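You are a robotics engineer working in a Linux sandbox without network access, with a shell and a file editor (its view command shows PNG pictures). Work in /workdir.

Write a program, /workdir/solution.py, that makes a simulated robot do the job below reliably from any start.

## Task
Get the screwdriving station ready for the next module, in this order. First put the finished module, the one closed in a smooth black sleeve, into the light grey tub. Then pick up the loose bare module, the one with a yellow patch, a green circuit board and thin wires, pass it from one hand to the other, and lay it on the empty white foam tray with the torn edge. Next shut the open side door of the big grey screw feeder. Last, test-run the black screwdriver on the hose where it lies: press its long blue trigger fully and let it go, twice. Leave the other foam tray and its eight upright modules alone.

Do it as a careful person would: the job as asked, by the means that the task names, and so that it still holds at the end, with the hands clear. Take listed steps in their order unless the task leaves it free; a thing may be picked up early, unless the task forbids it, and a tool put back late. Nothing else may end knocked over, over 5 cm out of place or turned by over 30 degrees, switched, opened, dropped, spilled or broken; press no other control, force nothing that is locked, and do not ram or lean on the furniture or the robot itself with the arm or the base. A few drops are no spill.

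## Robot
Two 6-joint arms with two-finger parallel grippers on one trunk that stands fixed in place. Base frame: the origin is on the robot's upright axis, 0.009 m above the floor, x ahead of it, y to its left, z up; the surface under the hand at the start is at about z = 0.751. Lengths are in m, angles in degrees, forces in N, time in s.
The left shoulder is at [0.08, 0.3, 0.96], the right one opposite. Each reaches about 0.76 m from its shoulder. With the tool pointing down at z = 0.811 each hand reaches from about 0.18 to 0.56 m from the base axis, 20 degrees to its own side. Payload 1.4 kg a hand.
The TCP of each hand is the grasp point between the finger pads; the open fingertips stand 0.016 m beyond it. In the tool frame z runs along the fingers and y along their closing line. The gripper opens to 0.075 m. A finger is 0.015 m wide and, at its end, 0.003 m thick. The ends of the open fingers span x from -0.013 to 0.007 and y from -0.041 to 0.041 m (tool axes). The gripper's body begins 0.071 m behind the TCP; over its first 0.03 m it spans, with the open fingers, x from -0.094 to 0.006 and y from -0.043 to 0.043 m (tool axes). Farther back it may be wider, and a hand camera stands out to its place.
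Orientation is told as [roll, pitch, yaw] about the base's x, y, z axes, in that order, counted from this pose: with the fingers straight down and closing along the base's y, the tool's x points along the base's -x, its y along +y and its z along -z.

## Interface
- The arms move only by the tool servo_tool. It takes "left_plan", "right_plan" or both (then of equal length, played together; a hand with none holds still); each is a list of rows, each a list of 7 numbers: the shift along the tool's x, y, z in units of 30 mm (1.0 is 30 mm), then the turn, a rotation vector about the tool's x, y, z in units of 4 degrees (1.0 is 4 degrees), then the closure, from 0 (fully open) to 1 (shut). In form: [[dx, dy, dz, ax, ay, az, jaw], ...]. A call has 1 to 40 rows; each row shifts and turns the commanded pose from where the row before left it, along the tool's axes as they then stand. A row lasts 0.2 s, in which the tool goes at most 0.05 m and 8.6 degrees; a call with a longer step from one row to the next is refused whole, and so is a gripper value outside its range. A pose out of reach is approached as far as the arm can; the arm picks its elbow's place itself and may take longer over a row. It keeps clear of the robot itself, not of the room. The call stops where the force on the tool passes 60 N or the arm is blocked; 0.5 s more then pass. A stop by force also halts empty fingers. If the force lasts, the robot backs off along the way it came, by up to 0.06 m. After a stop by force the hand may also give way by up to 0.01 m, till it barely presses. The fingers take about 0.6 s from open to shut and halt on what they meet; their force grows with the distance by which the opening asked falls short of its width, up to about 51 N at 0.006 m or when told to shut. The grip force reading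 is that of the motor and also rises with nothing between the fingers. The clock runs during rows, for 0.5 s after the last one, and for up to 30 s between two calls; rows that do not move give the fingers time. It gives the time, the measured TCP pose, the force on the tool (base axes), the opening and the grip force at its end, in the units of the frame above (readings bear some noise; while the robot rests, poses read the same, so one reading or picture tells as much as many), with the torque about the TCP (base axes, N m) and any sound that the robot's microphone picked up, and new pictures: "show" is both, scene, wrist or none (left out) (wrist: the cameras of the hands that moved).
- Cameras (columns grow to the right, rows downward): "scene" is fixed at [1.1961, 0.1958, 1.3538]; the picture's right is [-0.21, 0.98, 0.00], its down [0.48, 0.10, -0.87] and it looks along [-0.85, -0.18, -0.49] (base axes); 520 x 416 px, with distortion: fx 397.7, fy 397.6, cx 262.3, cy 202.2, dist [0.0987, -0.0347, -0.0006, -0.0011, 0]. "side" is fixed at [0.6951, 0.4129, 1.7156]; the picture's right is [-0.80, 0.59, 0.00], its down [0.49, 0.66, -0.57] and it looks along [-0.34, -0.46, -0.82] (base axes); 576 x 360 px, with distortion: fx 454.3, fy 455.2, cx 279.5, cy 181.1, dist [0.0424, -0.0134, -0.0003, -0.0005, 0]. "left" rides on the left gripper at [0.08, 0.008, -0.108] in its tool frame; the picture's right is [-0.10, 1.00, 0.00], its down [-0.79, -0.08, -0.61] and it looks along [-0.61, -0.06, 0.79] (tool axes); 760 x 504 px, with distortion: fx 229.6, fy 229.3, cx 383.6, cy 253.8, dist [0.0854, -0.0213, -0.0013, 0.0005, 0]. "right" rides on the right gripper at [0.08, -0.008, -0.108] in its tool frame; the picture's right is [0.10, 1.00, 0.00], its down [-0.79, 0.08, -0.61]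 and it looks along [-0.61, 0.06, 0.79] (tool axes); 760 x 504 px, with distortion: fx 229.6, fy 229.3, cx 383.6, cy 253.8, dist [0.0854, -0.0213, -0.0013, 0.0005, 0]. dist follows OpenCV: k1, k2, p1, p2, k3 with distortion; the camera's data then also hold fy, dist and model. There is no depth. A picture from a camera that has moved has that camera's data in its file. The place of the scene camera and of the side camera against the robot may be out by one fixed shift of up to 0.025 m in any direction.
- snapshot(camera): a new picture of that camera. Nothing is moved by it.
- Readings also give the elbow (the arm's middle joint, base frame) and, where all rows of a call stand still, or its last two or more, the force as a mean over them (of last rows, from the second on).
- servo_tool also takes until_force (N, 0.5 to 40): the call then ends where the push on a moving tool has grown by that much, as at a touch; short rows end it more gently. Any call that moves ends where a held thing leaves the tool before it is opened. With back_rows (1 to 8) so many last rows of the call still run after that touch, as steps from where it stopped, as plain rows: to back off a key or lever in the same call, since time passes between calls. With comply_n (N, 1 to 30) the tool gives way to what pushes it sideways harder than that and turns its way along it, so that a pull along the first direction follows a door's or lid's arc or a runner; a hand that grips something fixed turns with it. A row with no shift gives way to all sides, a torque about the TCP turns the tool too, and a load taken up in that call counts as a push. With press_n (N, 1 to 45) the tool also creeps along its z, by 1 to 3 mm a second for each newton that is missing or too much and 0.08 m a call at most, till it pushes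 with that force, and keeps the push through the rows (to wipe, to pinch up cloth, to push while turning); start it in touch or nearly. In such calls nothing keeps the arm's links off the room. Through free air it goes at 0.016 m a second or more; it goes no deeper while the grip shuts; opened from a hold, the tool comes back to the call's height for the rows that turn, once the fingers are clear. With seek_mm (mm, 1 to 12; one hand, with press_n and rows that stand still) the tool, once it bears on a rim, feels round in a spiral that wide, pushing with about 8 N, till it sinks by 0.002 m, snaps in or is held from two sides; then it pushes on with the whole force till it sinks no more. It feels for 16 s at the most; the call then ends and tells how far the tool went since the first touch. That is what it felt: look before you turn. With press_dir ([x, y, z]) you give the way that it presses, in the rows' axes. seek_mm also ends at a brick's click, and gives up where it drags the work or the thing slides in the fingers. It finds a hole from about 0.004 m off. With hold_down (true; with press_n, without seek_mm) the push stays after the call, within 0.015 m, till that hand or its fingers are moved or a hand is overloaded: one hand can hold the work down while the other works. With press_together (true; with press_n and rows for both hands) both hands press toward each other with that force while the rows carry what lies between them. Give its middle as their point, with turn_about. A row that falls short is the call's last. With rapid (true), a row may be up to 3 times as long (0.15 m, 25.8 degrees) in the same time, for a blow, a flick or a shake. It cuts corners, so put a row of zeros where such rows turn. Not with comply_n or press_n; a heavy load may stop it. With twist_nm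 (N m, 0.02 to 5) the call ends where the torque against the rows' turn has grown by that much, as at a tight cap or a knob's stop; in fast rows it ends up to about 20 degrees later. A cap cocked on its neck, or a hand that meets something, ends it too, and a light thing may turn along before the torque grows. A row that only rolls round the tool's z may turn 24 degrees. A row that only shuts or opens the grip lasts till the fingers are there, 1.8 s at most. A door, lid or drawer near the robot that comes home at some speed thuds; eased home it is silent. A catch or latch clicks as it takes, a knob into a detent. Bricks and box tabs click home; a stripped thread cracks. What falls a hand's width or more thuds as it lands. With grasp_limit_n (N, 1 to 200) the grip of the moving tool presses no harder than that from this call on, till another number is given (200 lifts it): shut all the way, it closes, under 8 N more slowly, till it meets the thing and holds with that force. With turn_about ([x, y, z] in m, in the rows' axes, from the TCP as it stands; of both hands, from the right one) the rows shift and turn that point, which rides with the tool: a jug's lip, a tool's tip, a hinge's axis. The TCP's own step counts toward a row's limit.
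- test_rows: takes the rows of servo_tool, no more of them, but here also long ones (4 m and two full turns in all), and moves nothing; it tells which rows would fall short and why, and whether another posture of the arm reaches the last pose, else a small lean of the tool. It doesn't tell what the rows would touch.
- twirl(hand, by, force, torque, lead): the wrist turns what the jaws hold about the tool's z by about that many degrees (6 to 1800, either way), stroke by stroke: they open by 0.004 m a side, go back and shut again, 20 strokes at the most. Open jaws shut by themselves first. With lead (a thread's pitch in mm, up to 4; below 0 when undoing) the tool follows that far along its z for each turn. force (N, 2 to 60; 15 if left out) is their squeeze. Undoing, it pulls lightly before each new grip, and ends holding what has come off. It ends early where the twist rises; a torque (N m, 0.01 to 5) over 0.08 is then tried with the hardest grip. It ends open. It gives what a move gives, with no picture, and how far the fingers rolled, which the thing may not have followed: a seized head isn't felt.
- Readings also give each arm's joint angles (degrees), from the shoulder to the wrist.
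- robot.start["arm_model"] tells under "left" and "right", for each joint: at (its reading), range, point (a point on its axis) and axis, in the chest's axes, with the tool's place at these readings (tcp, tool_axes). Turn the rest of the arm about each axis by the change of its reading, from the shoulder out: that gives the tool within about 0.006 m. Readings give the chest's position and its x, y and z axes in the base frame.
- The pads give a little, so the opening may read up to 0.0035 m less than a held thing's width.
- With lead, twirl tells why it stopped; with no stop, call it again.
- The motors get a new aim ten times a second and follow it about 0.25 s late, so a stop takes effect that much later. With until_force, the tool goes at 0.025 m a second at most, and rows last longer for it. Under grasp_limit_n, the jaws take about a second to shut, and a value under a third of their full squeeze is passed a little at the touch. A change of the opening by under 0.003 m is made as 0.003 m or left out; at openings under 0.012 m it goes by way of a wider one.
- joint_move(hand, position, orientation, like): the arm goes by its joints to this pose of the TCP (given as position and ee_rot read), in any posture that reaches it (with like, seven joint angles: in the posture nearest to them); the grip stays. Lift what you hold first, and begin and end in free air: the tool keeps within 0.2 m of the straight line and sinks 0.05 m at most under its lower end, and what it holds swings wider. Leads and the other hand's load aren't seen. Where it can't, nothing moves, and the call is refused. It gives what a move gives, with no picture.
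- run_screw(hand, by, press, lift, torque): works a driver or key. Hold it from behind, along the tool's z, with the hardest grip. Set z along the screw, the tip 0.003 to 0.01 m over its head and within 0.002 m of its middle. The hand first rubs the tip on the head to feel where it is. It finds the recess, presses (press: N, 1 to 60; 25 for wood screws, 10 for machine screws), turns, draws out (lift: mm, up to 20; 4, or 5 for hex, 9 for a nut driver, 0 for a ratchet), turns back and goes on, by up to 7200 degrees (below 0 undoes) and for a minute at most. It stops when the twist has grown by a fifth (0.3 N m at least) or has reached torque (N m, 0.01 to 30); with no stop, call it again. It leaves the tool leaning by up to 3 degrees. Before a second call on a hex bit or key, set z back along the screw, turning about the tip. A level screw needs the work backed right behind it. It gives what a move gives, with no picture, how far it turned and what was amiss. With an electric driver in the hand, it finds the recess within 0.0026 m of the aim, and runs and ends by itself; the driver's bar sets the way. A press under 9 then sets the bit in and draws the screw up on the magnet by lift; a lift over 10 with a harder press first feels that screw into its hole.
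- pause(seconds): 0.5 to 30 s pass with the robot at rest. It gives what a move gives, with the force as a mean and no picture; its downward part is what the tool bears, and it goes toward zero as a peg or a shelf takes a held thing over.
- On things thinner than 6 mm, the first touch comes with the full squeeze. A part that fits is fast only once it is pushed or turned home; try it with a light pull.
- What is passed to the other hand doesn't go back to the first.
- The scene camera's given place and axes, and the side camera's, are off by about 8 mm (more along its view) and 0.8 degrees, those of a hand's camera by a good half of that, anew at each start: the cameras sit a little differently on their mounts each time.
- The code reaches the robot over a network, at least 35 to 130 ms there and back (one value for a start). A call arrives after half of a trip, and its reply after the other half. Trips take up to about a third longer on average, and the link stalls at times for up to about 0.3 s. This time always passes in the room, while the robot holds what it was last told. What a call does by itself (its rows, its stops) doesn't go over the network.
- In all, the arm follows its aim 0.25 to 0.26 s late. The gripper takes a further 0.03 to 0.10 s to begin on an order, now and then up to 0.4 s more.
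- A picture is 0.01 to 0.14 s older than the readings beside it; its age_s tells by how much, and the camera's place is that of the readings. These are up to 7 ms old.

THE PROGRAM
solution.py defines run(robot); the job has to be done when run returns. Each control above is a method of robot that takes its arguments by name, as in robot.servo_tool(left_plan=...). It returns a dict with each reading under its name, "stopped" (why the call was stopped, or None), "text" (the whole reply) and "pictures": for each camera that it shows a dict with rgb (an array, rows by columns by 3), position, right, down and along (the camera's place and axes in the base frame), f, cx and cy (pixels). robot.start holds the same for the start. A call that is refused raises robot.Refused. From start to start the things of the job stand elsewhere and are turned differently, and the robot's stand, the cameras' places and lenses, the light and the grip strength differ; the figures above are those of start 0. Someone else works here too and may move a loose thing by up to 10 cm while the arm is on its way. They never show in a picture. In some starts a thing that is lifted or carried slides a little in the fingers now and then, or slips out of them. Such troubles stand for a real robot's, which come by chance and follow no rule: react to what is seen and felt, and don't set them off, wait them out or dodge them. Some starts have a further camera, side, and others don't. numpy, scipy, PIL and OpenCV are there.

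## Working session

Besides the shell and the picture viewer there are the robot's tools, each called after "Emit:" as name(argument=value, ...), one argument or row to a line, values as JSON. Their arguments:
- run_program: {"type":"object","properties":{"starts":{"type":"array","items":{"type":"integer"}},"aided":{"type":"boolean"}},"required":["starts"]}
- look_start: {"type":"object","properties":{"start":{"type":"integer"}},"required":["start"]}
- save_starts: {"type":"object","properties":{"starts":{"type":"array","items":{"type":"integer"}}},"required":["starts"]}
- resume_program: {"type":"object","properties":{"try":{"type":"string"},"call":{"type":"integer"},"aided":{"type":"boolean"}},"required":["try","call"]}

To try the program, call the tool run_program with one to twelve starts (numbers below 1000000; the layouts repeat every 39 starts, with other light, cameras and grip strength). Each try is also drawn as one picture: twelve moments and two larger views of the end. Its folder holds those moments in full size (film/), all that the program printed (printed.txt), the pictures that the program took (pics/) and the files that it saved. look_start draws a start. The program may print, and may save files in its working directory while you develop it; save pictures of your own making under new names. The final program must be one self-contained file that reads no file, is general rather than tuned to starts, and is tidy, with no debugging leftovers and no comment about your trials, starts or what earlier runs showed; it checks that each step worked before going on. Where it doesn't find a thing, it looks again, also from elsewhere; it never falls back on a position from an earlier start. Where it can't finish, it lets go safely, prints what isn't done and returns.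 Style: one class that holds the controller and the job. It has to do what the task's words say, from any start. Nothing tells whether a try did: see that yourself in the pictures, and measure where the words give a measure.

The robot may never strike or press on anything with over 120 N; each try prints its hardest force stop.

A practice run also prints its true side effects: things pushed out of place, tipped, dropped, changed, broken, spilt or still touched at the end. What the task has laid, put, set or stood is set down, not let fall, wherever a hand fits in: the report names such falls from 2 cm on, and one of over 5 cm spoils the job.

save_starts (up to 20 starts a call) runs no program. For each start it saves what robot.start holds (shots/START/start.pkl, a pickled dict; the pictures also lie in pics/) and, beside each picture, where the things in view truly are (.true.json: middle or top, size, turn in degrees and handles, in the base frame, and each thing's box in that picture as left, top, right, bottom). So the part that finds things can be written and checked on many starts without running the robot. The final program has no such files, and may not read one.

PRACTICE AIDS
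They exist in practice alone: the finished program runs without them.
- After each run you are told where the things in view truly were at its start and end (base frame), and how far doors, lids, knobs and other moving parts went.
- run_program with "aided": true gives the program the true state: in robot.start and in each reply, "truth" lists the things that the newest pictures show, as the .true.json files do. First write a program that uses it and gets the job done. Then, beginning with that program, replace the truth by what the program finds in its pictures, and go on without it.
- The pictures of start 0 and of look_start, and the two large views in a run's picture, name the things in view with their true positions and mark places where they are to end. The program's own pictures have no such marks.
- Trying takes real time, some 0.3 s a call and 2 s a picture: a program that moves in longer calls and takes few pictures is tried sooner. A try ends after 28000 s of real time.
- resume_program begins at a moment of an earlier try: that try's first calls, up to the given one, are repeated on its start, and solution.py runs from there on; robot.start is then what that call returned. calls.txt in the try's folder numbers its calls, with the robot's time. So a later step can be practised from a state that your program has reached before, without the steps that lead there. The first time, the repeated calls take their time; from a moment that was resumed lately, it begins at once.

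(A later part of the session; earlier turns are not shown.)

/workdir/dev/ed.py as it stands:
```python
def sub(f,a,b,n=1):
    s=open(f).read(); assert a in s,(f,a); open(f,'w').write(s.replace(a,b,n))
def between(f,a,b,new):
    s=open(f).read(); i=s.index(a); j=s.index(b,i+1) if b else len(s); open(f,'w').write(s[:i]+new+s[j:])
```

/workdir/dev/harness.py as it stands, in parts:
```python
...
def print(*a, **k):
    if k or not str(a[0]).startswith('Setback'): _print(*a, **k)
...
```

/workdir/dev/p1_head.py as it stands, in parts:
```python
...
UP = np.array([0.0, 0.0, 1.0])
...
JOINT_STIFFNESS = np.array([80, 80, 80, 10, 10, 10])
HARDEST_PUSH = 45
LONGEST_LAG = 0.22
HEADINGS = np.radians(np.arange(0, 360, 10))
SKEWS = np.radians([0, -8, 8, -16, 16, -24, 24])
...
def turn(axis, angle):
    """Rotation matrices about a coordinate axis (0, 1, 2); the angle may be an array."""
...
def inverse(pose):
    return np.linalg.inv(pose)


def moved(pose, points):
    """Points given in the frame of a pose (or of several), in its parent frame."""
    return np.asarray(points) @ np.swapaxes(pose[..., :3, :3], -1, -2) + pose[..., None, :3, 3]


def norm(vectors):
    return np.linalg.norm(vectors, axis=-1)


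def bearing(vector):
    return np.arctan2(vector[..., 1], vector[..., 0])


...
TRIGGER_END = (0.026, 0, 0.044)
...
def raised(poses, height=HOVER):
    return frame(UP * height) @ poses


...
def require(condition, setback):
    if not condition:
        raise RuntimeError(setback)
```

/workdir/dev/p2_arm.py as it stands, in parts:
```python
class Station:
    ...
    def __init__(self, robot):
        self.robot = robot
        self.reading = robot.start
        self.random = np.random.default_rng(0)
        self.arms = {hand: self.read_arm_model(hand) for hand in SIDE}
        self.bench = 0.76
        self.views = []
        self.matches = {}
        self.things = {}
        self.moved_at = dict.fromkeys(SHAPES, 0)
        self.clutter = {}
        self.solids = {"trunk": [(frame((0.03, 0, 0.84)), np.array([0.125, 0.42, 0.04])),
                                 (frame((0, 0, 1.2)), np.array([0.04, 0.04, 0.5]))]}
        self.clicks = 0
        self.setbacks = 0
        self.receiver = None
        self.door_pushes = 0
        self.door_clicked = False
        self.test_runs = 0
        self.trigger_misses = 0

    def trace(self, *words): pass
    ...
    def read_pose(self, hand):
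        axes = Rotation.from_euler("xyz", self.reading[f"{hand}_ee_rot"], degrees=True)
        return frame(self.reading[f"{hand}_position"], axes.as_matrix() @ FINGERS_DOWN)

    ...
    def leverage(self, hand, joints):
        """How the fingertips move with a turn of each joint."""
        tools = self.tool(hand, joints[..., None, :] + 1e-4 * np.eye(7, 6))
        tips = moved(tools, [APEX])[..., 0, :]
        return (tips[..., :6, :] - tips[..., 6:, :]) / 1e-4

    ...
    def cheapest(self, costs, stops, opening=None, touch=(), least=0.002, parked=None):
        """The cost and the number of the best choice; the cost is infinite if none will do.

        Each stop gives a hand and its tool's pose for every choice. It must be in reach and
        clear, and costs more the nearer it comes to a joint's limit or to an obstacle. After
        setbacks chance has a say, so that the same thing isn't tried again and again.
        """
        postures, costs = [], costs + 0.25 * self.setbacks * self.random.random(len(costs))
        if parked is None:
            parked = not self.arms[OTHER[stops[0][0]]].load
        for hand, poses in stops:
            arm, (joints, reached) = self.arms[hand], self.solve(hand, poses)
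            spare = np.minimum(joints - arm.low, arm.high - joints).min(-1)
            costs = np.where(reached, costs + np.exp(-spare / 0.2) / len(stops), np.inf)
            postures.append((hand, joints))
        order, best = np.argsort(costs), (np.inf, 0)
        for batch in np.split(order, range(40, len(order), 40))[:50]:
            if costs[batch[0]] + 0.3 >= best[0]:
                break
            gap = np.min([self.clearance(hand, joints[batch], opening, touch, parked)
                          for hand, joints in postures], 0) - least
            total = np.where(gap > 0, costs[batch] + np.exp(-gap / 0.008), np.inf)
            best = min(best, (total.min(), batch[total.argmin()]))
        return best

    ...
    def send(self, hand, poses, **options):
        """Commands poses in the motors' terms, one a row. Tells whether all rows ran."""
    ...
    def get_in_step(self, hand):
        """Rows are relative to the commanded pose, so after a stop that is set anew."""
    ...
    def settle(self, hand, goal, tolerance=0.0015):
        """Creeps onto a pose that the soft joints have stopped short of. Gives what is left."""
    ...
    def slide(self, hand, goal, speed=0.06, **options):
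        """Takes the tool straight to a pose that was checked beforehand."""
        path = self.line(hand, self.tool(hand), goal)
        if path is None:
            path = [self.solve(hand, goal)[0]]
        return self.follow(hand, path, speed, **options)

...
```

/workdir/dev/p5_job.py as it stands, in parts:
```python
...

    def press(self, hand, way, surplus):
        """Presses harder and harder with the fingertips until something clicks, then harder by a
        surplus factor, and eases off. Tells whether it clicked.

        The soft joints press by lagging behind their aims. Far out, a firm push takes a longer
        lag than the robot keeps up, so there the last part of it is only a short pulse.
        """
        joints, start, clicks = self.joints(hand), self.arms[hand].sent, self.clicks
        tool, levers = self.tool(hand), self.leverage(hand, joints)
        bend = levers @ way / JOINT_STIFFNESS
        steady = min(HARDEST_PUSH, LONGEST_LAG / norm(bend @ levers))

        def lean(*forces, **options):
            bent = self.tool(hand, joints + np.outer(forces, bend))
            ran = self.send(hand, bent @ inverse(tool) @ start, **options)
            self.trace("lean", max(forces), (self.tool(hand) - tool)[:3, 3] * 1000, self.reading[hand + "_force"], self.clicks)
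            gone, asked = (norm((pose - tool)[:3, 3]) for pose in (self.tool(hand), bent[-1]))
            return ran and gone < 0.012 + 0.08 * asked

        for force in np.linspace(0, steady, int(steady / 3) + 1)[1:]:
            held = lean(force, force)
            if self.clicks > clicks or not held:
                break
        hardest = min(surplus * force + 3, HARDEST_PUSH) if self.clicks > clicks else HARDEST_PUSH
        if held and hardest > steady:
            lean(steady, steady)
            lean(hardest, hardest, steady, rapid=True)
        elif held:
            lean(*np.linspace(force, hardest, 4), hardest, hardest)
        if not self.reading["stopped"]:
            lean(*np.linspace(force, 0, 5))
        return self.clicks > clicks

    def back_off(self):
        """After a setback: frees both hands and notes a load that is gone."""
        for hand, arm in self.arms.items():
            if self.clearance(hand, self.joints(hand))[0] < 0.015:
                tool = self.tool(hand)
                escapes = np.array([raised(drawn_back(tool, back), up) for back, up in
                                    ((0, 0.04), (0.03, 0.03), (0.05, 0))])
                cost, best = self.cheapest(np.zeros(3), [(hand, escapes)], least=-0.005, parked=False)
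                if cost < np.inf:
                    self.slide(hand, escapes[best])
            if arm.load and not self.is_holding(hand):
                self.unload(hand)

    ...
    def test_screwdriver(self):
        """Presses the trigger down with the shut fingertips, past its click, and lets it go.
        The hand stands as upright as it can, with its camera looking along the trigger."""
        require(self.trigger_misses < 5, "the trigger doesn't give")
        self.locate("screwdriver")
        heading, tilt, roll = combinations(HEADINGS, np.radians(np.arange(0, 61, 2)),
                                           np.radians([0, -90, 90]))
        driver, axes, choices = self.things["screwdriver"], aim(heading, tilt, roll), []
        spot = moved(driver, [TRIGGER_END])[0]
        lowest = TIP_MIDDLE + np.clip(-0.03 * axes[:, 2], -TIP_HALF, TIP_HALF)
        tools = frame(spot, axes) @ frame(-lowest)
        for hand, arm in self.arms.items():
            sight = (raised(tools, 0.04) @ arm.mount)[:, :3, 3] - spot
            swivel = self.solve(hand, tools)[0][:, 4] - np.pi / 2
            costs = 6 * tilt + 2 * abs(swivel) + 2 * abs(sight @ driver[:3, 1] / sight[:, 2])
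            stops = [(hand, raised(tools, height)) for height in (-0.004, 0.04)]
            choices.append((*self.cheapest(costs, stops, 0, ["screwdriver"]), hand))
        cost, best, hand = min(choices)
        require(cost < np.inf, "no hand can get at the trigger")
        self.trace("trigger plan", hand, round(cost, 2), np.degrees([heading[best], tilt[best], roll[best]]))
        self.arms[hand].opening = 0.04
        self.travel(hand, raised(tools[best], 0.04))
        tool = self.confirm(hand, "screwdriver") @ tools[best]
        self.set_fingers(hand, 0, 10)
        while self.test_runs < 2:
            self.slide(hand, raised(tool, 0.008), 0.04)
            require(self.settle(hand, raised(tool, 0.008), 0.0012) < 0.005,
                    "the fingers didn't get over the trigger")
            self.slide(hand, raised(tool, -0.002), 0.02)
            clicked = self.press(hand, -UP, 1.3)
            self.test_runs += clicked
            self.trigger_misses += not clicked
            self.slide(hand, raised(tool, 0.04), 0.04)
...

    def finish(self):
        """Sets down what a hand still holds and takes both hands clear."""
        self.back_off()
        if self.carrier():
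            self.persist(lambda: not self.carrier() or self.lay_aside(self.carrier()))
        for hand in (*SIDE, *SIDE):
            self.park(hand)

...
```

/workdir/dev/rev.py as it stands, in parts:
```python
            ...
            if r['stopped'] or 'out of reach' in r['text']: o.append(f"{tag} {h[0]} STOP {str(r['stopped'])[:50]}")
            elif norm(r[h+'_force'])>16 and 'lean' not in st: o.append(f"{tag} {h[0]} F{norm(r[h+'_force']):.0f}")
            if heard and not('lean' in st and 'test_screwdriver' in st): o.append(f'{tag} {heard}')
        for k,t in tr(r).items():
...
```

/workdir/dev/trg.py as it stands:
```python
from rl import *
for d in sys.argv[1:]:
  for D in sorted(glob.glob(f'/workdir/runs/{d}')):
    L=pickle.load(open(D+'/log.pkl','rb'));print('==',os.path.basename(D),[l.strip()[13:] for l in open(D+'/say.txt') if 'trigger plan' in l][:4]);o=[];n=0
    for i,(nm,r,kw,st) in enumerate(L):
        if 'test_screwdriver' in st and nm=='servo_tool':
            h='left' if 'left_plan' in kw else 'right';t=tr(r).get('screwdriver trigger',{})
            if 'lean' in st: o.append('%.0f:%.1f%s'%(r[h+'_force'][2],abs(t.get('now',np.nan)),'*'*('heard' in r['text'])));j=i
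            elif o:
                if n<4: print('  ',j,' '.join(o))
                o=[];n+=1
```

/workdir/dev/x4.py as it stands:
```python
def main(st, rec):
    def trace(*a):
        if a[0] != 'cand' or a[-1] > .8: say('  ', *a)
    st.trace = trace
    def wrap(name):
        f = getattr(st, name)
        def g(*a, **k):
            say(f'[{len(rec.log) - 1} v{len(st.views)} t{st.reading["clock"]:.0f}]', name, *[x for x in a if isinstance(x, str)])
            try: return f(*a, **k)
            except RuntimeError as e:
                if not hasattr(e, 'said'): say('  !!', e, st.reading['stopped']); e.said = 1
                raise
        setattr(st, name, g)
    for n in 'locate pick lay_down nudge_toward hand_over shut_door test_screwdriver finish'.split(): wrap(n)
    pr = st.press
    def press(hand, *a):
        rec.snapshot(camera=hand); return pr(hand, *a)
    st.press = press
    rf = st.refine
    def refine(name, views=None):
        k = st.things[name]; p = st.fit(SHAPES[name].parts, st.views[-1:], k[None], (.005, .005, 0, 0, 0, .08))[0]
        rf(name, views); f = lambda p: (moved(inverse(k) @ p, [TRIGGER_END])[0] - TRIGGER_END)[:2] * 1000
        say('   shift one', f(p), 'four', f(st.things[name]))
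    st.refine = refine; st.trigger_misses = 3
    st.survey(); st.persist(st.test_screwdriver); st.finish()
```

View /workdir/v/o.png

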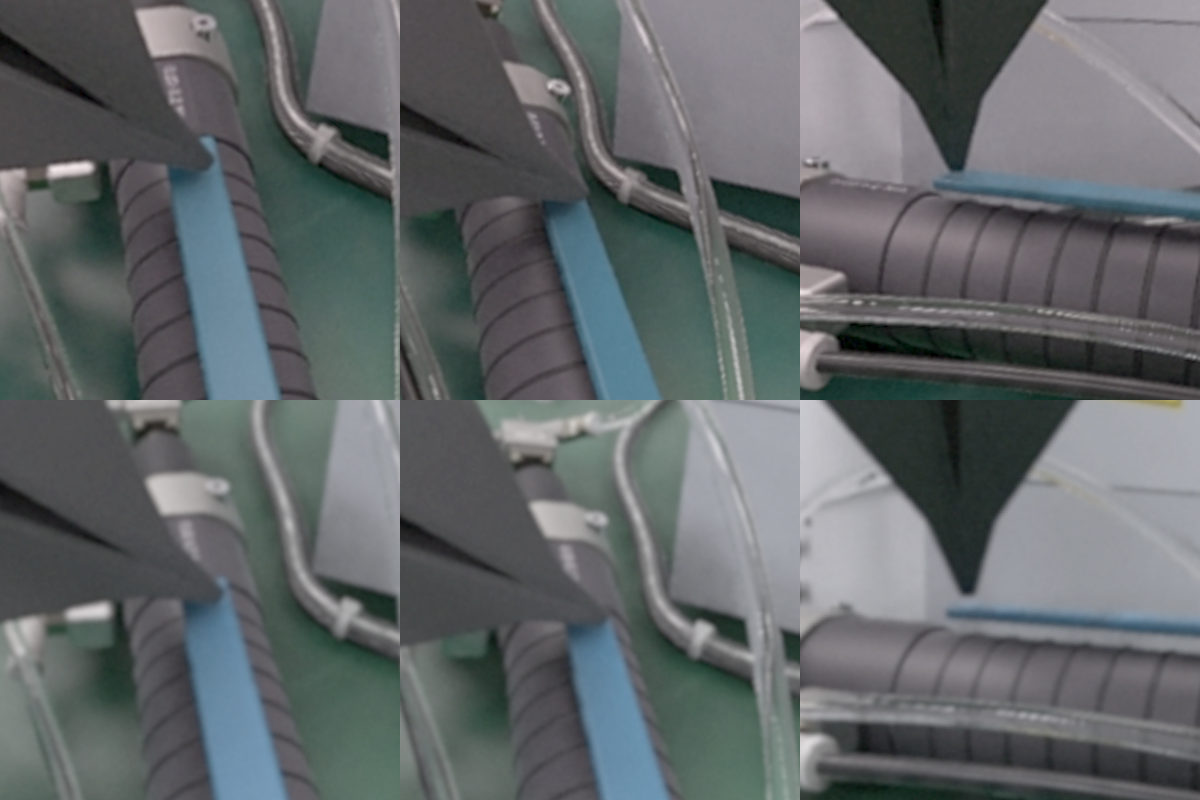

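```bash
cd /workdir/dev && python3 - <<'E'
from ed import *
between('p5_job.py','    def press(self','    def back_off','''    def press(self, hand, way, surplus):
        """Presses harder and harder with the fingertips until something clicks, then harder by a
        surplus factor, and eases off. Gives the factor that it got to, or 0 without a click.

        The soft joints press by lagging behind their aims, and the robot stops at too long a
        lag. Far out, a firm push is therefore slanted a little outward, which shortens the lag.
        """
        arm, joints, tool, clicks = self.arms[hand], self.joints(hand), self.tool(hand), self.clicks
        levers, forces = self.leverage(hand, joints), np.arange(0, HARDEST_PUSH, 0.25)[:, None]
        slants = np.clip(3 * forces * norm(levers @ way / JOINT_STIFFNESS @ levers) - 0.48, 0, 0.28)
        pushes = forces * (way + slants * turn(2, bearing(tool[:3, 3] - arm.base))[:, 0])
        aims = self.tool(hand, joints + pushes @ levers.T / JOINT_STIFFNESS)
        aims = aims @ inverse(tool) @ arm.sent
        step, clicked_at = 0, np.inf
        while True:
            lags = norm((aims - self.read_pose(hand))[:, :3, 3])
            onward = min(step + 12, surplus * clicked_at + 12, sum(lags < LONGEST_LAG) - 1)
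            slipped = norm((self.tool(hand) - tool)[:3, 3]) > 0.012 + 0.08 * lags[step]
            if int(onward) <= step or slipped:
                self.send(hand, aims[np.linspace(step, 0, 6, dtype=int)])
                return step / clicked_at
            step = int(onward)
            if not self.send(hand, [aims[step]] * 3):
                return step / clicked_at
            if self.clicks > clicks:
                clicked_at = min(clicked_at, step)

''')
sub('p1_head.py','LONGEST_LAG = 0.22\n','LONGEST_LAG = 0.228\n')
sub('p1_head.py','        self.trigger_misses = 0\n','')
sub('p1_head.py','        self.test_runs = 0\n','        self.test_runs = []\n')
sub('p5_job.py','''        require(self.trigger_misses < 5, "the trigger doesn't give")\n''','')
sub('p5_job.py','''        spot = moved(driver, [TRIGGER_END])[0]
''','''        spot = moved(driver, TRIGGER_END + np.outer(np.minimum(tilt, 0.6), (0.004, 0.004, 0)))
''')
between('p5_job.py','        while self.test_runs < 2','    def finish','''        while len(self.test_runs) < 2:
            self.slide(hand, raised(tool, 0.008), 0.04)
            require(self.settle(hand, raised(tool, 0.008), 0.0012) < 0.005,
                    "the fingers didn't get over the trigger")
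            self.slide(hand, raised(tool, -0.002), 0.02)
            surplus = self.press(hand, -UP, 1.3)
            self.slide(hand, raised(tool, 0.04), 0.04)
            self.get_in_step(hand)
            require(surplus, "the trigger didn't click")
            self.test_runs.append(surplus)
        if min(self.test_runs) < 1.12:
            print("The trigger clicked, but the arm may have been too weak to press it fully.")
        return True

    def persist(self, step):
        """Repeats a step until it finds its work done, or until the same setback keeps coming."""
        self.setbacks = []
        for _ in range(16):
            try:
                if step():
                    return True
            except (RuntimeError, self.robot.Refused) as setback:
                print(f"Setback: {setback}.")
                self.back_off()
                self.setbacks.append(str(setback))
                if self.setbacks.count(str(setback)) > 4:
                    break
        return False

''')
sub('p1_head.py','self.setbacks = 0','self.setbacks = []')
sub('p2_arm.py','        postures, costs = [], costs + 0.25 * self.setbacks * self.random.random(len(costs))','        postures, costs = [], costs + 0.25 * len(self.setbacks) * self.random.random(len(costs))')
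sub('x4.py','; st.trigger_misses = 3','')
sub('trg.py',"if 'lean' in st:","if 'lean' in st or 'press' in st:")
sub('rev.py',"and 'lean' not in st","and 'press' not in st")
sub('rev.py',"not('lean' in st","not('press' in st")
E
grep -n "setbacks" p?_*.py; ./mk.sh x3.py
```

```text
p2_arm.py:20:        self.setbacks = 0
p2_arm.py:195:        setbacks chance has a say, so that the same thing isn't tried again and again.
p2_arm.py:197:        postures, costs = [], costs + 0.25 * self.setbacks * self.random.random(len(costs))
p5_job.py:447:        """Repeats a step, through its setbacks, until it finds its work done."""
p5_job.py:448:        self.setbacks = 0
p5_job.py:456:                self.setbacks += 1Traceback (most recent call last):
  File "<stdin>", line 31, in <module>
  File "/workdir/dev/ed.py", line 2, in sub
    s=open(f).read(); assert a in s,(f,a); open(f,'w').write(s.replace(a,b,n))
                             ^^^^^^
AssertionError: ('p1_head.py', '        self.trigger_misses = 0\n')
```

Emit:
run_program(
  starts=[10,35,68,41,50,9,12,13],
  aided=true,
)

```text
start 10: the program ran to its end; ended at 479 s after 246 calls; force stops 0; side effects: none; picture: runs/021_start10/film.png
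truly, at the start (base frame, m): sleeved module middle [0.53, -0.074, 0.762], turned -14.0 degrees; pass tub middle [0.438, 0.268, 0.772], turned -52.0 degrees; electronics module middle [0.463, -0.024, 0.763], turned 64.0 degrees; torn foam tray middle [0.733, 0.276, 0.761], turned 63.0 degrees; separator door middle [0.79, 0.056, 0.968], turned to 40.0 degrees (shut 0.0, open 110.0); screwdriver trigger middle [0.708, -0.123, 0.796], turned to -0.0 degrees (shut 0.0, open 3.0); round sticker middle [0.487, 0.285, 0.754], turned 26.0 degrees; tape strip middle [0.501, 0.208, 0.754], turned -45.0 degrees; screwdriver direction switch middle [0.7, -0.184, 0.794], slid to -0.004 (shut -0.004, open 0.004); reject tub middle [0.31, 0.664, 0.772], turned -40.0 degrees; auto-feed screwdriver middle [0.7, -0.058, 0.776], turned -94.0 degrees; clear screw tube middle [0.747, -0.076, 0.817]
truly, at the end (base frame, m): sleeved module middle [0.442, 0.273, 0.766], turned 50.0 degrees; pass tub middle [0.438, 0.268, 0.772], turned -52.0 degrees; electronics module middle [0.73, 0.278, 0.777], turned -5.0 degrees; torn foam tray middle [0.733, 0.276, 0.761], turned 63.0 degrees; separator door middle [0.814, 0.02, 0.968], turned to 0.0 degrees (shut 0.0, open 110.0); screwdriver trigger middle [0.709, -0.123, 0.796], turned to -0.0 degrees (shut 0.0, open 3.0); module holder middle [0.073, 0.589, 0.768], turned -41.0 degrees; reject tub middle [0.31, 0.664, 0.772], turned -40.0 degrees; module tester middle [0.144, 0.806, 0.796], turned -44.0 degrees; round sticker middle [0.487, 0.285, 0.754], turned 26.0 degrees; belt speed dial middle [0.361, 0.859, 0.928], turned to 0.0 degrees (shut -100.0, open 100.0); belt stop button middle [0.332, 0.895, 0.928], slid to -0.0 (shut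 0.0, open 0.002); tape strip middle [0.501, 0.208, 0.754], turned -45.0 degrees
truly, parts that move: separator door turns from 0 (shut) to 110 (open) degrees: 40 at the start, -0 to 40 on the way, 0 at the end; screwdriver trigger turns from 0 (shut) to 3 (open) degrees: -0 at the start, -0 to 1.7 on the way, -0 at the end; screwdriver direction switch slides from -4 (shut) to 4 (open) mm: -4 at the start, -4 to -4 on the way, -4 at the end; tester power switch turns from -24 (shut) to 24 (open) degrees: -24 at the start, -24 to -24 on the way, -24 at the end; test button slides from 0 (shut) to 2 (open) mm: -0 at the start, -0 to -0 on the way, -0 at the end; belt speed dial turns from -100 (shut) to 100 (open) degrees: 0 at the start, 0 to 0 on the way, 0 at the end; tester lid turns from 0 (shut) to 105 (open) degrees: 105 at the start, 105 to 105 on the way, 105 at the end; belt stop button slides from 0 (shut) to 2 (open) mm: -0 at the start, -0 to -0 on the way, -0 at the end
Not done: test-run the screwdriver twice

start 35: the program ran to its end; ended at 455 s after 239 calls; force stops 0; side effects: none; picture: runs/021_start35/film.png
truly, at the start (base frame, m): sleeved module middle [0.534, -0.003, 0.767], turned -18.0 degrees; pass tub middle [0.387, 0.362, 0.775], turned -95.0 degrees; electronics module middle [0.541, 0.203, 0.768], turned -17.0 degrees; torn foam tray middle [0.762, 0.351, 0.766], turned -124.0 degrees; separator door middle [0.801, 0.111, 0.973], turned to 40.0 degrees (shut 0.0, open 110.0); screwdriver trigger middle [0.709, -0.063, 0.801], turned to -0.0 degrees (shut 0.0, open 3.0); tape strip middle [0.523, 0.28, 0.759], turned -48.0 degrees; round sticker middle [0.514, 0.359, 0.759], turned 22.0 degrees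; screwdriver direction switch middle [0.697, -0.123, 0.799], slid to -0.004 (shut -0.004, open 0.004); auto-feed screwdriver middle [0.705, 0.003, 0.781], turned -98.0 degrees
truly, at the end (base frame, m): sleeved module middle [0.391, 0.358, 0.771], turned -10.0 degrees; pass tub middle [0.387, 0.362, 0.775], turned -95.0 degrees; electronics module middle [0.773, 0.352, 0.782], turned 8.0 degrees; torn foam tray middle [0.762, 0.351, 0.766], turned -124.0 degrees; separator door middle [0.823, 0.074, 0.973], turned to 0.0 degrees (shut 0.0, open 110.0); screwdriver trigger middle [0.708, -0.063, 0.801], turned to -0.0 degrees (shut 0.0, open 3.0); module holder middle [0.119, 0.687, 0.775], turned -45.0 degrees; reject tub middle [0.36, 0.748, 0.775], turned -44.0 degrees; round sticker middle [0.514, 0.359, 0.759], turned 22.0 degrees; test button middle [0.196, 0.863, 0.82], slid to -0.0 (shut 0.0, open 0.002); tape strip middle [0.523, 0.28, 0.759], turned -48.0 degrees
truly, parts that move: separator door turns from 0 (shut) to 110 (open) degrees: 40 at the start, -0 to 40 on the way, 0 at the end; screwdriver trigger turns from 0 (shut) to 3 (open) degrees: -0 at the start, -0 to 1.7 on the way, -0 at the end; screwdriver direction switch slides from -4 (shut) to 4 (open) mm: -4 at the start, -4 to -4 on the way, -4 at the end; manual feed button slides from 0 (shut) to 2 (open) mm: -0 at the start, -0 to -0 on the way, -0 at the end; change bit button slides from 0 (shut) to 2 (open) mm: -0 at the start, -0 to -0 on the way, -0 at the end; vibration dial turns from -110 (shut) to 110 (open) degrees: 0 at the start, 0 to 0 on the way, -0 at the end; hopper lid turns from 0 (shut) to 108 (open) degrees: -0 at the start, -0 to -0 on the way, -0 at the end; counter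 reset button slides from 0 (shut) to 2 (open) mm: -0 at the start, -0 to -0 on the way, -0 at the end
Not done: test-run the screwdriver twice

start 68: the program crashed; ended at 126 s after 60 calls; force stops 0; side effects: sleeved module was dragged, not carried; picture: runs/021_start68/film.png
truly, at the start (base frame, m): sleeved module middle [0.506, -0.057, 0.766], turned -20.0 degrees; pass tub middle [0.491, 0.076, 0.774], turned -55.0 degrees; electronics module middle [0.378, -0.037, 0.766], turned -9.0 degrees; torn foam tray middle [0.68, 0.282, 0.764], turned -41.0 degrees; separator door middle [0.779, 0.036, 0.971], turned to 33.0 degrees (shut 0.0, open 110.0); screwdriver trigger middle [0.677, -0.126, 0.8], turned to -0.0 degrees (shut 0.0, open 3.0); round sticker middle [0.503, 0.305, 0.758], turned 20.0 degrees; tape strip middle [0.508, 0.226, 0.758], turned -51.0 degrees; screwdriver direction switch middle [0.662, -0.185, 0.797], slid to -0.004 (shut -0.004, open 0.004); auto-feed screwdriver middle [0.676, -0.06, 0.779], turned -100.0 degrees; clear screw tube middle [0.721, -0.083, 0.82]; reject tub middle [0.368, 0.701, 0.774], turned -46.0 degrees; screwdriver hose bundle middle [0.799, -0.168, 0.765]
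truly, at the end (base frame, m): sleeved module middle [0.543, -0.012, 0.766], turned -11.0 degrees; pass tub middle [0.491, 0.076, 0.774], turned -55.0 degrees; electronics module middle [0.378, -0.037, 0.766], turned -9.0 degrees; torn foam tray middle [0.68, 0.282, 0.764], turned -41.0 degrees; separator door middle [0.779, 0.036, 0.971], turned to 33.0 degrees (shut 0.0, open 110.0); screwdriver trigger middle [0.677, -0.126, 0.8], turned to -0.0 degrees (shut 0.0, open 3.0); module holder middle [0.125, 0.652, 0.772], turned -47.0 degrees; reject tub middle [0.368, 0.701, 0.774], turned -46.0 degrees; round sticker middle [0.503, 0.305, 0.758], turned 20.0 degrees; module tester middle [0.219, 0.86, 0.799], turned -50.0 degrees; tape strip middle [0.508, 0.226, 0.758], turned -51.0 degrees
truly, parts that move: separator door turns from 0 (shut) to 110 (open) degrees: 33 at the start, 33 to 33 on the way, 33 at the end; screwdriver trigger turns from 0 (shut) to 3 (open) degrees: -0 at the start, -0 to -0 on the way, -0 at the end; screwdriver direction switch slides from -4 (shut) to 4 (open) mm: -4 at the start, -4 to -4 on the way, -4 at the end; tester power switch turns from -24 (shut) to 24 (open) degrees: -24 at the start, -24 to -24 on the way, -24 at the end; manual feed button slides from 0 (shut) to 2 (open) mm: -0 at the start, -0 to -0 on the way, -0 at the end; change bit button slides from 0 (shut) to 2 (open) mm: -0 at the start, -0 to -0 on the way, -0 at the end; vibration dial turns from -110 (shut) to 110 (open) degrees: 0 at the start, 0 to 0 on the way, 0 at the end; hopper lid turns from 0 (shut) to 108 (open) degrees: -0 at the start, -0 to -0 on the way, -0 at the end
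Traceback (most recent call last):
  File "solution.py", line 1675, in run
    try: main(st, rec)
         ~~~~^^^^^^^^^
  File "solution.py", line 1694, in main
    st.work()
    ~~~~~~~^^
  File "solution.py", line 1641, in work
    self.finish()
    ~~~~~~~~~~~^^
  File "solution.py", line 1688, in g
    try: return f(*a, **k)
                ~^^^^^^^^^
  File "solution.py", line 1631, in finish
    self.park(hand)
    ~~~~~~~~~^^^^^^
  File "solution.py", line 631, in park
    arm.parked = self.go(hand, self.parking(hand))
                 ~~~~~~~^^^^^^^^^^^^^^^^^^^^^^^^^^
  File "solution.py", line 620, in go
    return path is not None and self.follow(hand, path, 0.1 if self.arms[hand].load else 0.2)
                                ~~~~~~~~~~~^^^^^^^^^^^^^^^^^^^^^^^^^^^^^^^^^^^^^^^^^^^^^^^^^^
  File "solution.py", line 553, in follow
    return self.send(hand, poses, **options)
           ~~~~~~~~~^^^^^^^^^^^^^^^^^^^^^^^^
  File "solution.py", line 507, in send
    self.reading = self.robot.servo_tool(**plan, **options)
                   ~~~~~~~~~~~~~~~~~~~~~^^^^^^^^^^^^^^^^^^^
  File "solution.py", line 1668, in call
    try: r = getattr(s.r, name)(**kw)
             ~~~~~~~~~~~~~~~~~~^^^^^^
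Refused: -0.040000000000000036 is not a number from 0 to 1

start 41: the program ran to its end; ended at 306 s after 155 calls; force stops 0; side effects: none; picture: runs/021_start41/film.png
truly, at the start (base frame, m): sleeved module middle [0.483, -0.072, 0.777], turned -20.0 degrees; pass tub middle [0.293, 0.131, 0.786], turned 162.0 degrees; electronics module middle [0.343, -0.021, 0.777], turned 115.0 degrees; torn foam tray middle [0.539, 0.148, 0.776], turned 20.0 degrees; separator door middle [0.754, 0.037, 0.983], turned to 45.6 degrees (shut 0.0, open 110.0); screwdriver trigger middle [0.655, -0.139, 0.811], turned to -0.0 degrees (shut 0.0, open 3.0); round sticker middle [0.477, 0.29, 0.769], turned 20.0 degrees; tape strip middle [0.483, 0.211, 0.769], turned -50.0 degrees; screwdriver direction switch middle [0.641, -0.198, 0.808], slid to -0.004 (shut -0.004, open 0.004); auto-feed screwdriver middle [0.654, -0.073, 0.79], turned -100.0 degrees; clear screw tube middle [0.699, -0.096, 0.831]; reject tub middle [0.339, 0.684, 0.786], turned -46.0 degrees; screwdriver hose bundle middle [0.767, -0.184, 0.776]
truly, at the end (base frame, m): sleeved module middle [0.294, 0.136, 0.781], turned 79.0 degrees; pass tub middle [0.293, 0.131, 0.786], turned 162.0 degrees; electronics module middle [0.533, 0.165, 0.792], turned 54.0 degrees; torn foam tray middle [0.539, 0.148, 0.776], turned 20.0 degrees; separator door middle [0.775, -0.007, 0.983], turned to -0.0 degrees (shut 0.0, open 110.0); screwdriver trigger middle [0.655, -0.139, 0.811], turned to -0.0 degrees (shut 0.0, open 3.0); module holder middle [0.096, 0.634, 0.784], turned -47.0 degrees; reject tub middle [0.339, 0.684, 0.786], turned -46.0 degrees; round sticker middle [0.477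, 0.29, 0.769], turned 20.0 degrees; module tester middle [0.188, 0.842, 0.811], turned -50.0 degrees; tape strip middle [0.483, 0.211, 0.769], turned -50.0 degrees; tester lid middle [0.211, 0.919, 0.913], turned to 105.0 degrees (shut 0.0, open 105.0)
truly, parts that move: separator door turns from 0 (shut) to 110 (open) degrees: 45.6 at the start, -0 to 45.6 on the way, -0 at the end; screwdriver trigger turns from 0 (shut) to 3 (open) degrees: -0 at the start, -0 to 3.4 on the way, -0 at the end; screwdriver direction switch slides from -4 (shut) to 4 (open) mm: -4 at the start, -4 to -4 on the way, -4 at the end; tester power switch turns from -24 (shut) to 24 (open) degrees: -24 at the start, -24 to -24 on the way, -24 at the end; test button slides from 0 (shut) to 2 (open) mm: -0 at the start, -0 to -0 on the way, -0 at the end; bench lamp switch turns from -24 (shut) to 24 (open) degrees: 24 at the start, 24 to 24 on the way, 24 at the end; tester spring pins slides from 0 (shut) to 5 (open) mm: -0 at the start, -0 to -0 on the way, -0 at the end; belt speed dial turns from -100 (shut) to 100 (open) degrees: 0 at the start, 0 to 0 on the way, 0 at the end
The job is done.

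start 50: the program ran to its end; ended at 352 s after 174 calls; force stops 0; side effects: none; picture: runs/021_start50/film.png
truly, at the start (base frame, m): sleeved module middle [0.451, 0.128, 0.777], turned -22.0 degrees; pass tub middle [0.445, 0.386, 0.786], turned -31.0 degrees; electronics module middle [0.488, 0.237, 0.777], turned 32.0 degrees; torn foam tray middle [0.668, 0.49, 0.775], turned -5.0 degrees; separator door middle [0.726, 0.227, 0.982], turned to 44.6 degrees (shut 0.0, open 110.0); screwdriver trigger middle [0.621, 0.055, 0.811], turned to -0.0 degrees (shut 0.0, open 3.0); round sticker middle [0.458, 0.49, 0.769], turned 18.0 degrees; auto-feed screwdriver middle [0.622, 0.121, 0.79], turned -102.0 degrees; clear screw tube middle [0.666, 0.096, 0.831]; screwdriver direction switch middle [0.605, -0.004, 0.808], slid to -0.004 (shut -0.004, open 0.004); manual feed button middle [0.829, 0.269, 0.826], slid to -0.0 (shut 0.0, open 0.002); change bit button middle [0.827, 0.268, 0.8], slid to -0.0 (shut 0.0, open 0.002)
truly, at the end (base frame, m): sleeved module middle [0.447, 0.39, 0.781], turned 55.0 degrees; pass tub middle [0.451, 0.386, 0.786], turned -34.0 degrees; electronics module middle [0.67, 0.501, 0.791], turned 19.0 degrees; torn foam tray middle [0.668, 0.49, 0.775], turned -5.0 degrees; separator door middle [0.745, 0.183, 0.982], turned to 0.0 degrees (shut 0.0, open 110.0); screwdriver trigger middle [0.621, 0.055, 0.811], turned to -0.0 degrees (shut 0.0, open 3.0); round sticker middle [0.458, 0.49, 0.769], turned 18.0 degrees; module holder middle [0.089, 0.847, 0.784], turned -49.0 degrees
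truly, parts that move: separator door turns from 0 (shut) to 110 (open) degrees: 44.6 at the start, -0 to 44.6 on the way, 0 at the end; screwdriver trigger turns from 0 (shut) to 3 (open) degrees: -0 at the start, -0 to 3.4 on the way, -0 at the end; screwdriver direction switch slides from -4 (shut) to 4 (open) mm: -4 at the start, -4 to -4 on the way, -4 at the end; manual feed button slides from 0 (shut) to 2 (open) mm: -0 at the start, -0 to -0 on the way, -0 at the end; change bit button slides from 0 (shut) to 2 (open) mm: -0 at the start, -0 to -0 on the way, -0 at the end; vibration dial turns from -110 (shut) to 110 (open) degrees: 0 at the start, 0 to 0 on the way, -0 at the end; hopper lid turns from 0 (shut) to 108 (open) degrees: -0 at the start, -0 to -0 on the way, -0 at the end; counter reset button slides from 0 (shut) to 2 (open) mm: -0 at the start, -0 to -0 on the way, -0 at the end
The job is done.

start 9: the program ran to its end; ended at 277 s after 137 calls; force stops 0; side effects: none; picture: runs/021_start9/film.png
truly, at the start (base frame, m): sleeved module middle [0.353, -0.14, 0.774], turned -60.0 degrees; pass tub middle [0.498, 0.175, 0.784], turned 14.0 degrees; electronics module middle [0.257, 0.082, 0.775], turned 125.0 degrees; torn foam tray middle [0.669, 0.0, 0.773], turned 36.0 degrees; separator door middle [0.628, -0.237, 0.98], turned to 40.0 degrees (shut 0.0, open 110.0); screwdriver trigger middle [0.442, -0.303, 0.808], turned to -0.0 degrees (shut 0.0, open 3.0); screwdriver direction switch middle [0.392, -0.339, 0.806], slid to -0.004 (shut -0.004, open 0.004); auto-feed screwdriver middle [0.483, -0.252, 0.788], turned -140.0 degrees; clear screw tube middle [0.503, -0.298, 0.829]; round sticker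 middle [0.584, 0.14, 0.766], turned -20.0 degrees; tape strip middle [0.537, 0.076, 0.766], turned -91.0 degrees; screwdriver hose bundle middle [0.544, -0.422, 0.773]; feeder power switch middle [0.584, -0.418, 1.081], turned to 24.0 degrees (shut -24.0, open 24.0); vibration dial middle [0.61, -0.347, 1.074], turned to 0.0 degrees (shut -110.0, open 110.0); module holder middle [0.516, 0.648, 0.78], turned -87.0 degrees; screw feeder middle [0.715, -0.393, 0.916], turned -174.0 degrees
truly, at the end (base frame, m): sleeved module middle [0.499, 0.169, 0.778], turned -78.0 degrees; pass tub middle [0.498, 0.175, 0.784], turned 14.0 degrees; electronics module middle [0.662, 0.016, 0.789], turned 34.0 degrees; torn foam tray middle [0.669, 0.0, 0.773], turned 36.0 degrees; separator door middle [0.618, -0.28, 0.98], turned to -0.0 degrees (shut 0.0, open 110.0); screwdriver trigger middle [0.442, -0.303, 0.808], turned to -0.0 degrees (shut 0.0, open 3.0); screwdriver direction switch middle [0.393, -0.339, 0.806], slid to -0.004 (shut -0.004, open 0.004); clear screw tube middle [0.503, -0.298, 0.829]; auto-feed screwdriver middle [0.483, -0.252, 0.788], turned -140.0 degrees; feeder power switch middle [0.584, -0.418, 1.081], turned to 24.0 degrees (shut -24.0, open 24.0); screwdriver hose bundle middle [0.544, -0.422, 0.773]; module holder middle [0.516, 0.648, 0.78], turned -87.0 degrees; vibration dial middle [0.61, -0.347, 1.074], turned to -0.0 degrees (shut -110.0, open 110.0); counter reset button middle [0.652, -0.405, 1.067], slid to -0.0 (shut 0.0, open 0.002)
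truly, parts that move: separator door turns from 0 (shut) to 110 (open) degrees: 40 at the start, -0 to 40 on the way, -0 at the end; screwdriver trigger turns from 0 (shut) to 3 (open) degrees: -0 at the start, -0 to 3.4 on the way, -0 at the end; screwdriver direction switch slides from -4 (shut) to 4 (open) mm: -4 at the start, -4 to -4 on the way, -4 at the end; feeder power switch turns from -24 (shut) to 24 (open) degrees: 24 at the start, 24 to 24 on the way, 24 at the end; vibration dial turns from -110 (shut) to 110 (open) degrees: 0 at the start, 0 to 0 on the way, -0 at the end; counter reset button slides from 0 (shut) to 2 (open) mm: -0 at the start, -0 to -0 on the way, -0 at the end; manual feed button slides from 0 (shut) to 2 (open) mm: -0 at the start, -0 to -0 on the way, -0 at the end; change bit button slides from 0 (shut) to 2 (open) mm: -0 at the start, -0 to -0 on the way, -0 at the end
The job is done.

start 12: the program ran to its end; ended at 295 s after 138 calls; force stops 0; side effects: none; picture: runs/021_start12/film.png
truly, at the start (base frame, m): sleeved module middle [0.333, -0.191, 0.772], turned -64.0 degrees; pass tub middle [0.534, 0.099, 0.78], turned -95.0 degrees; electronics module middle [0.275, -0.109, 0.773], turned -16.0 degrees; torn foam tray middle [0.702, -0.065, 0.771], turned 120.0 degrees; separator door middle [0.6, -0.308, 0.978], turned to 40.0 degrees (shut 0.0, open 110.0); screwdriver trigger middle [0.41, -0.36, 0.807], turned to -0.0 degrees (shut 0.0, open 3.0); screwdriver direction switch middle [0.358, -0.393, 0.804], slid to -0.004 (shut -0.004, open 0.004); auto-feed screwdriver middle [0.455, -0.312, 0.786], turned -144.0 degrees; clear screw tube middle [0.471, -0.36, 0.827]; screwdriver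 hose bundle middle [0.467, -0.482, 0.772]; round sticker middle [0.582, 0.071, 0.764], turned -24.0 degrees; tape strip middle [0.531, 0.011, 0.764], turned -95.0 degrees; module holder middle [0.549, 0.584, 0.78], turned -91.0 degrees; vibration dial middle [0.575, -0.416, 1.072], turned to 0.0 degrees (shut -110.0, open 110.0); feeder power switch middle [0.544, -0.484, 1.079], turned to 24.0 degrees (shut -24.0, open 24.0); screw feeder middle [0.677, -0.469, 0.914], turned -177.0 degrees
truly, at the end (base frame, m): sleeved module middle [0.533, 0.094, 0.776], turned -1.0 degrees; pass tub middle [0.534, 0.099, 0.78], turned -95.0 degrees; electronics module middle [0.704, -0.062, 0.787], turned 21.0 degrees; torn foam tray middle [0.702, -0.065, 0.771], turned 120.0 degrees; separator door middle [0.588, -0.349, 0.978], turned to 0.0 degrees (shut 0.0, open 110.0); screwdriver trigger middle [0.41, -0.36, 0.807], turned to -0.0 degrees (shut 0.0, open 3.0); screwdriver direction switch middle [0.358, -0.393, 0.804], slid to -0.004 (shut -0.004, open 0.004); clear screw tube middle [0.471, -0.36, 0.827]; screwdriver hose bundle middle [0.467, -0.482, 0.772]; auto-feed screwdriver middle [0.455, -0.312, 0.786], turned -144.0 degrees; feeder power switch middle [0.544, -0.484, 1.079], turned to 24.0 degrees (shut -24.0, open 24.0); vibration dial middle [0.575, -0.416, 1.072], turned to -0.0 degrees (shut -110.0, open 110.0); module holder middle [0.549, 0.584, 0.78], turned -91.0 degrees; counter reset button middle [0.612, -0.476, 1.066], slid to -0.0 (shut 0.0, open 0.002); screw feeder middle [0.677, -0.469, 0.914], turned -177.0 degrees
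truly, parts that move: separator door turns from 0 (shut) to 110 (open) degrees: 40 at the start, 0 to 40 on the way, 0 at the end; screwdriver trigger turns from 0 (shut) to 3 (open) degrees: -0 at the start, -0 to 3.4 on the way, -0 at the end; screwdriver direction switch slides from -4 (shut) to 4 (open) mm: -4 at the start, -4 to -4 on the way, -4 at the end; vibration dial turns from -110 (shut) to 110 (open) degrees: 0 at the start, 0 to 0 on the way, -0 at the end; feeder power switch turns from -24 (shut) to 24 (open) degrees: 24 at the start, 24 to 24 on the way, 24 at the end; counter reset button slides from 0 (shut) to 2 (open) mm: -0 at the start, -0 to -0 on the way, -0 at the end; manual feed button slides from 0 (shut) to 2 (open) mm: -0 at the start, -0 to -0 on the way, -0 at the end; change bit button slides from 0 (shut) to 2 (open) mm: -0 at the start, -0 to -0 on the way, -0 at the end
The job is done.

start 13: the program crashed; ended at 208 s after 67 calls; force stops 0; side effects: none; picture: runs/021_start13/film.png
truly, at the start (base frame, m): sleeved module middle [0.328, -0.193, 0.769], turned -66.0 degrees; pass tub middle [0.402, -0.016, 0.776], turned -75.0 degrees; electronics module middle [0.264, -0.033, 0.769], turned -124.0 degrees; torn foam tray middle [0.604, -0.068, 0.768], turned 9.0 degrees; separator door middle [0.594, -0.311, 0.974], turned to 45.4 degrees (shut 0.0, open 110.0); screwdriver trigger middle [0.4, -0.363, 0.803], turned to -0.0 degrees (shut 0.0, open 3.0); screwdriver direction switch middle [0.347, -0.394, 0.8], slid to -0.004 (shut -0.004, open 0.004); auto-feed screwdriver middle [0.445, -0.316, 0.782], turned -146.0 degrees; clear screw tube middle [0.461, -0.364, 0.823]; screwdriver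 hose bundle middle [0.457, -0.483, 0.768]; round sticker middle [0.583, 0.064, 0.761], turned -26.0 degrees; vibration dial middle [0.563, -0.423, 1.069], turned to 0.0 degrees (shut -110.0, open 110.0); module holder middle [0.564, 0.577, 0.774], turned -93.0 degrees; tape strip middle [0.531, 0.005, 0.761], turned -96.0 degrees; feeder power switch middle [0.53, -0.491, 1.075], turned to 24.0 degrees (shut -24.0, open 24.0); screw feeder middle [0.663, -0.479, 0.91], turned -179.0 degrees
truly, at the end (base frame, m): sleeved module middle [0.328, -0.193, 0.769], turned -66.0 degrees; pass tub middle [0.402, -0.016, 0.776], turned -75.0 degrees; electronics module middle [0.264, -0.033, 0.769], turned -124.0 degrees; torn foam tray middle [0.604, -0.068, 0.768], turned 9.0 degrees; separator door middle [0.594, -0.311, 0.974], turned to 45.4 degrees (shut 0.0, open 110.0); screwdriver trigger middle [0.4, -0.363, 0.803], turned to -0.0 degrees (shut 0.0, open 3.0); auto-feed screwdriver middle [0.445, -0.316, 0.782], turned -146.0 degrees; clear screw tube middle [0.461, -0.364, 0.823]; tape strip middle [0.531, 0.005, 0.761], turned -96.0 degrees; vibration dial middle [0.563, -0.423, 1.069], turned to 0.0 degrees (shut -110.0, open 110.0); screwdriver hose bundle middle [0.457, -0.483, 0.768]; feeder power switch middle [0.53, -0.491, 1.075], turned to 24.0 degrees (shut -24.0, open 24.0); round sticker middle [0.583, 0.064, 0.761], turned -26.0 degrees; module holder middle [0.564, 0.577, 0.774], turned -93.0 degrees
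truly, parts that move: separator door turns from 0 (shut) to 110 (open) degrees: 45.4 at the start, 45.4 to 45.4 on the way, 45.4 at the end; screwdriver trigger turns from 0 (shut) to 3 (open) degrees: -0 at the start, -0 to -0 on the way, -0 at the end; screwdriver direction switch slides from -4 (shut) to 4 (open) mm: -4 at the start, -4 to -4 on the way, -4 at the end; vibration dial turns from -110 (shut) to 110 (open) degrees: 0 at the start, 0 to 0 on the way, 0 at the end; feeder power switch turns from -24 (shut) to 24 (open) degrees: 24 at the start, 24 to 24 on the way, 24 at the end; manual feed button slides from 0 (shut) to 2 (open) mm: -0 at the start, -0 to -0 on the way, -0 at the end; change bit button slides from 0 (shut) to 2 (open) mm: -0 at the start, -0 to -0 on the way, -0 at the end; counter reset button slides from 0 (shut) to 2 (open) mm: -0 at the start, -0 to -0 on the way, -0 at the end
Traceback (most recent call last):
  File "solution.py", line 1675, in run
    try: main(st, rec)
         ~~~~^^^^^^^^^
  File "solution.py", line 1694, in main
    st.work()
    ~~~~~~~^^
  File "solution.py", line 1639, in work
    while steps and self.persist(steps[0][0]):
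                    ~~~~~~~~~~~~^^^^^^^^^^^^^
  File "solution.py", line 1617, in persist
    if step():
       ~~~~^^
  File "solution.py", line 1489, in survey
    self.locate(name, closely=name in FLOORS)
    ~~~~~~~~~~~^^^^^^^^^^^^^^^^^^^^^^^^^^^^^^
  File "solution.py", line 1688, in g
    try: return f(*a, **k)
                ~^^^^^^^^^
  File "solution.py", line 1117, in locate
    if name in HOLDERS and self.moved_at[name] and self.find_in_holder(name):
                                                   ~~~~~~~~~~~~~~~~~~~^^^^^^
  File "solution.py", line 1051, in find_in_holder
    black[(abs((GRID - holder[:2, 3]) @ holder[:2, :2]) > half).any(2)] = -1
    ~~~~~^^^^^^^^^^^^^^^^^^^^^^^^^^^^^^^^^^^^^^^^^^^^^^^^^^^^^^^^^^^^^^
IndexError: boolean index did not match indexed array along axis 0; size of axis is 4 but size of corresponding boolean axis is 670
```

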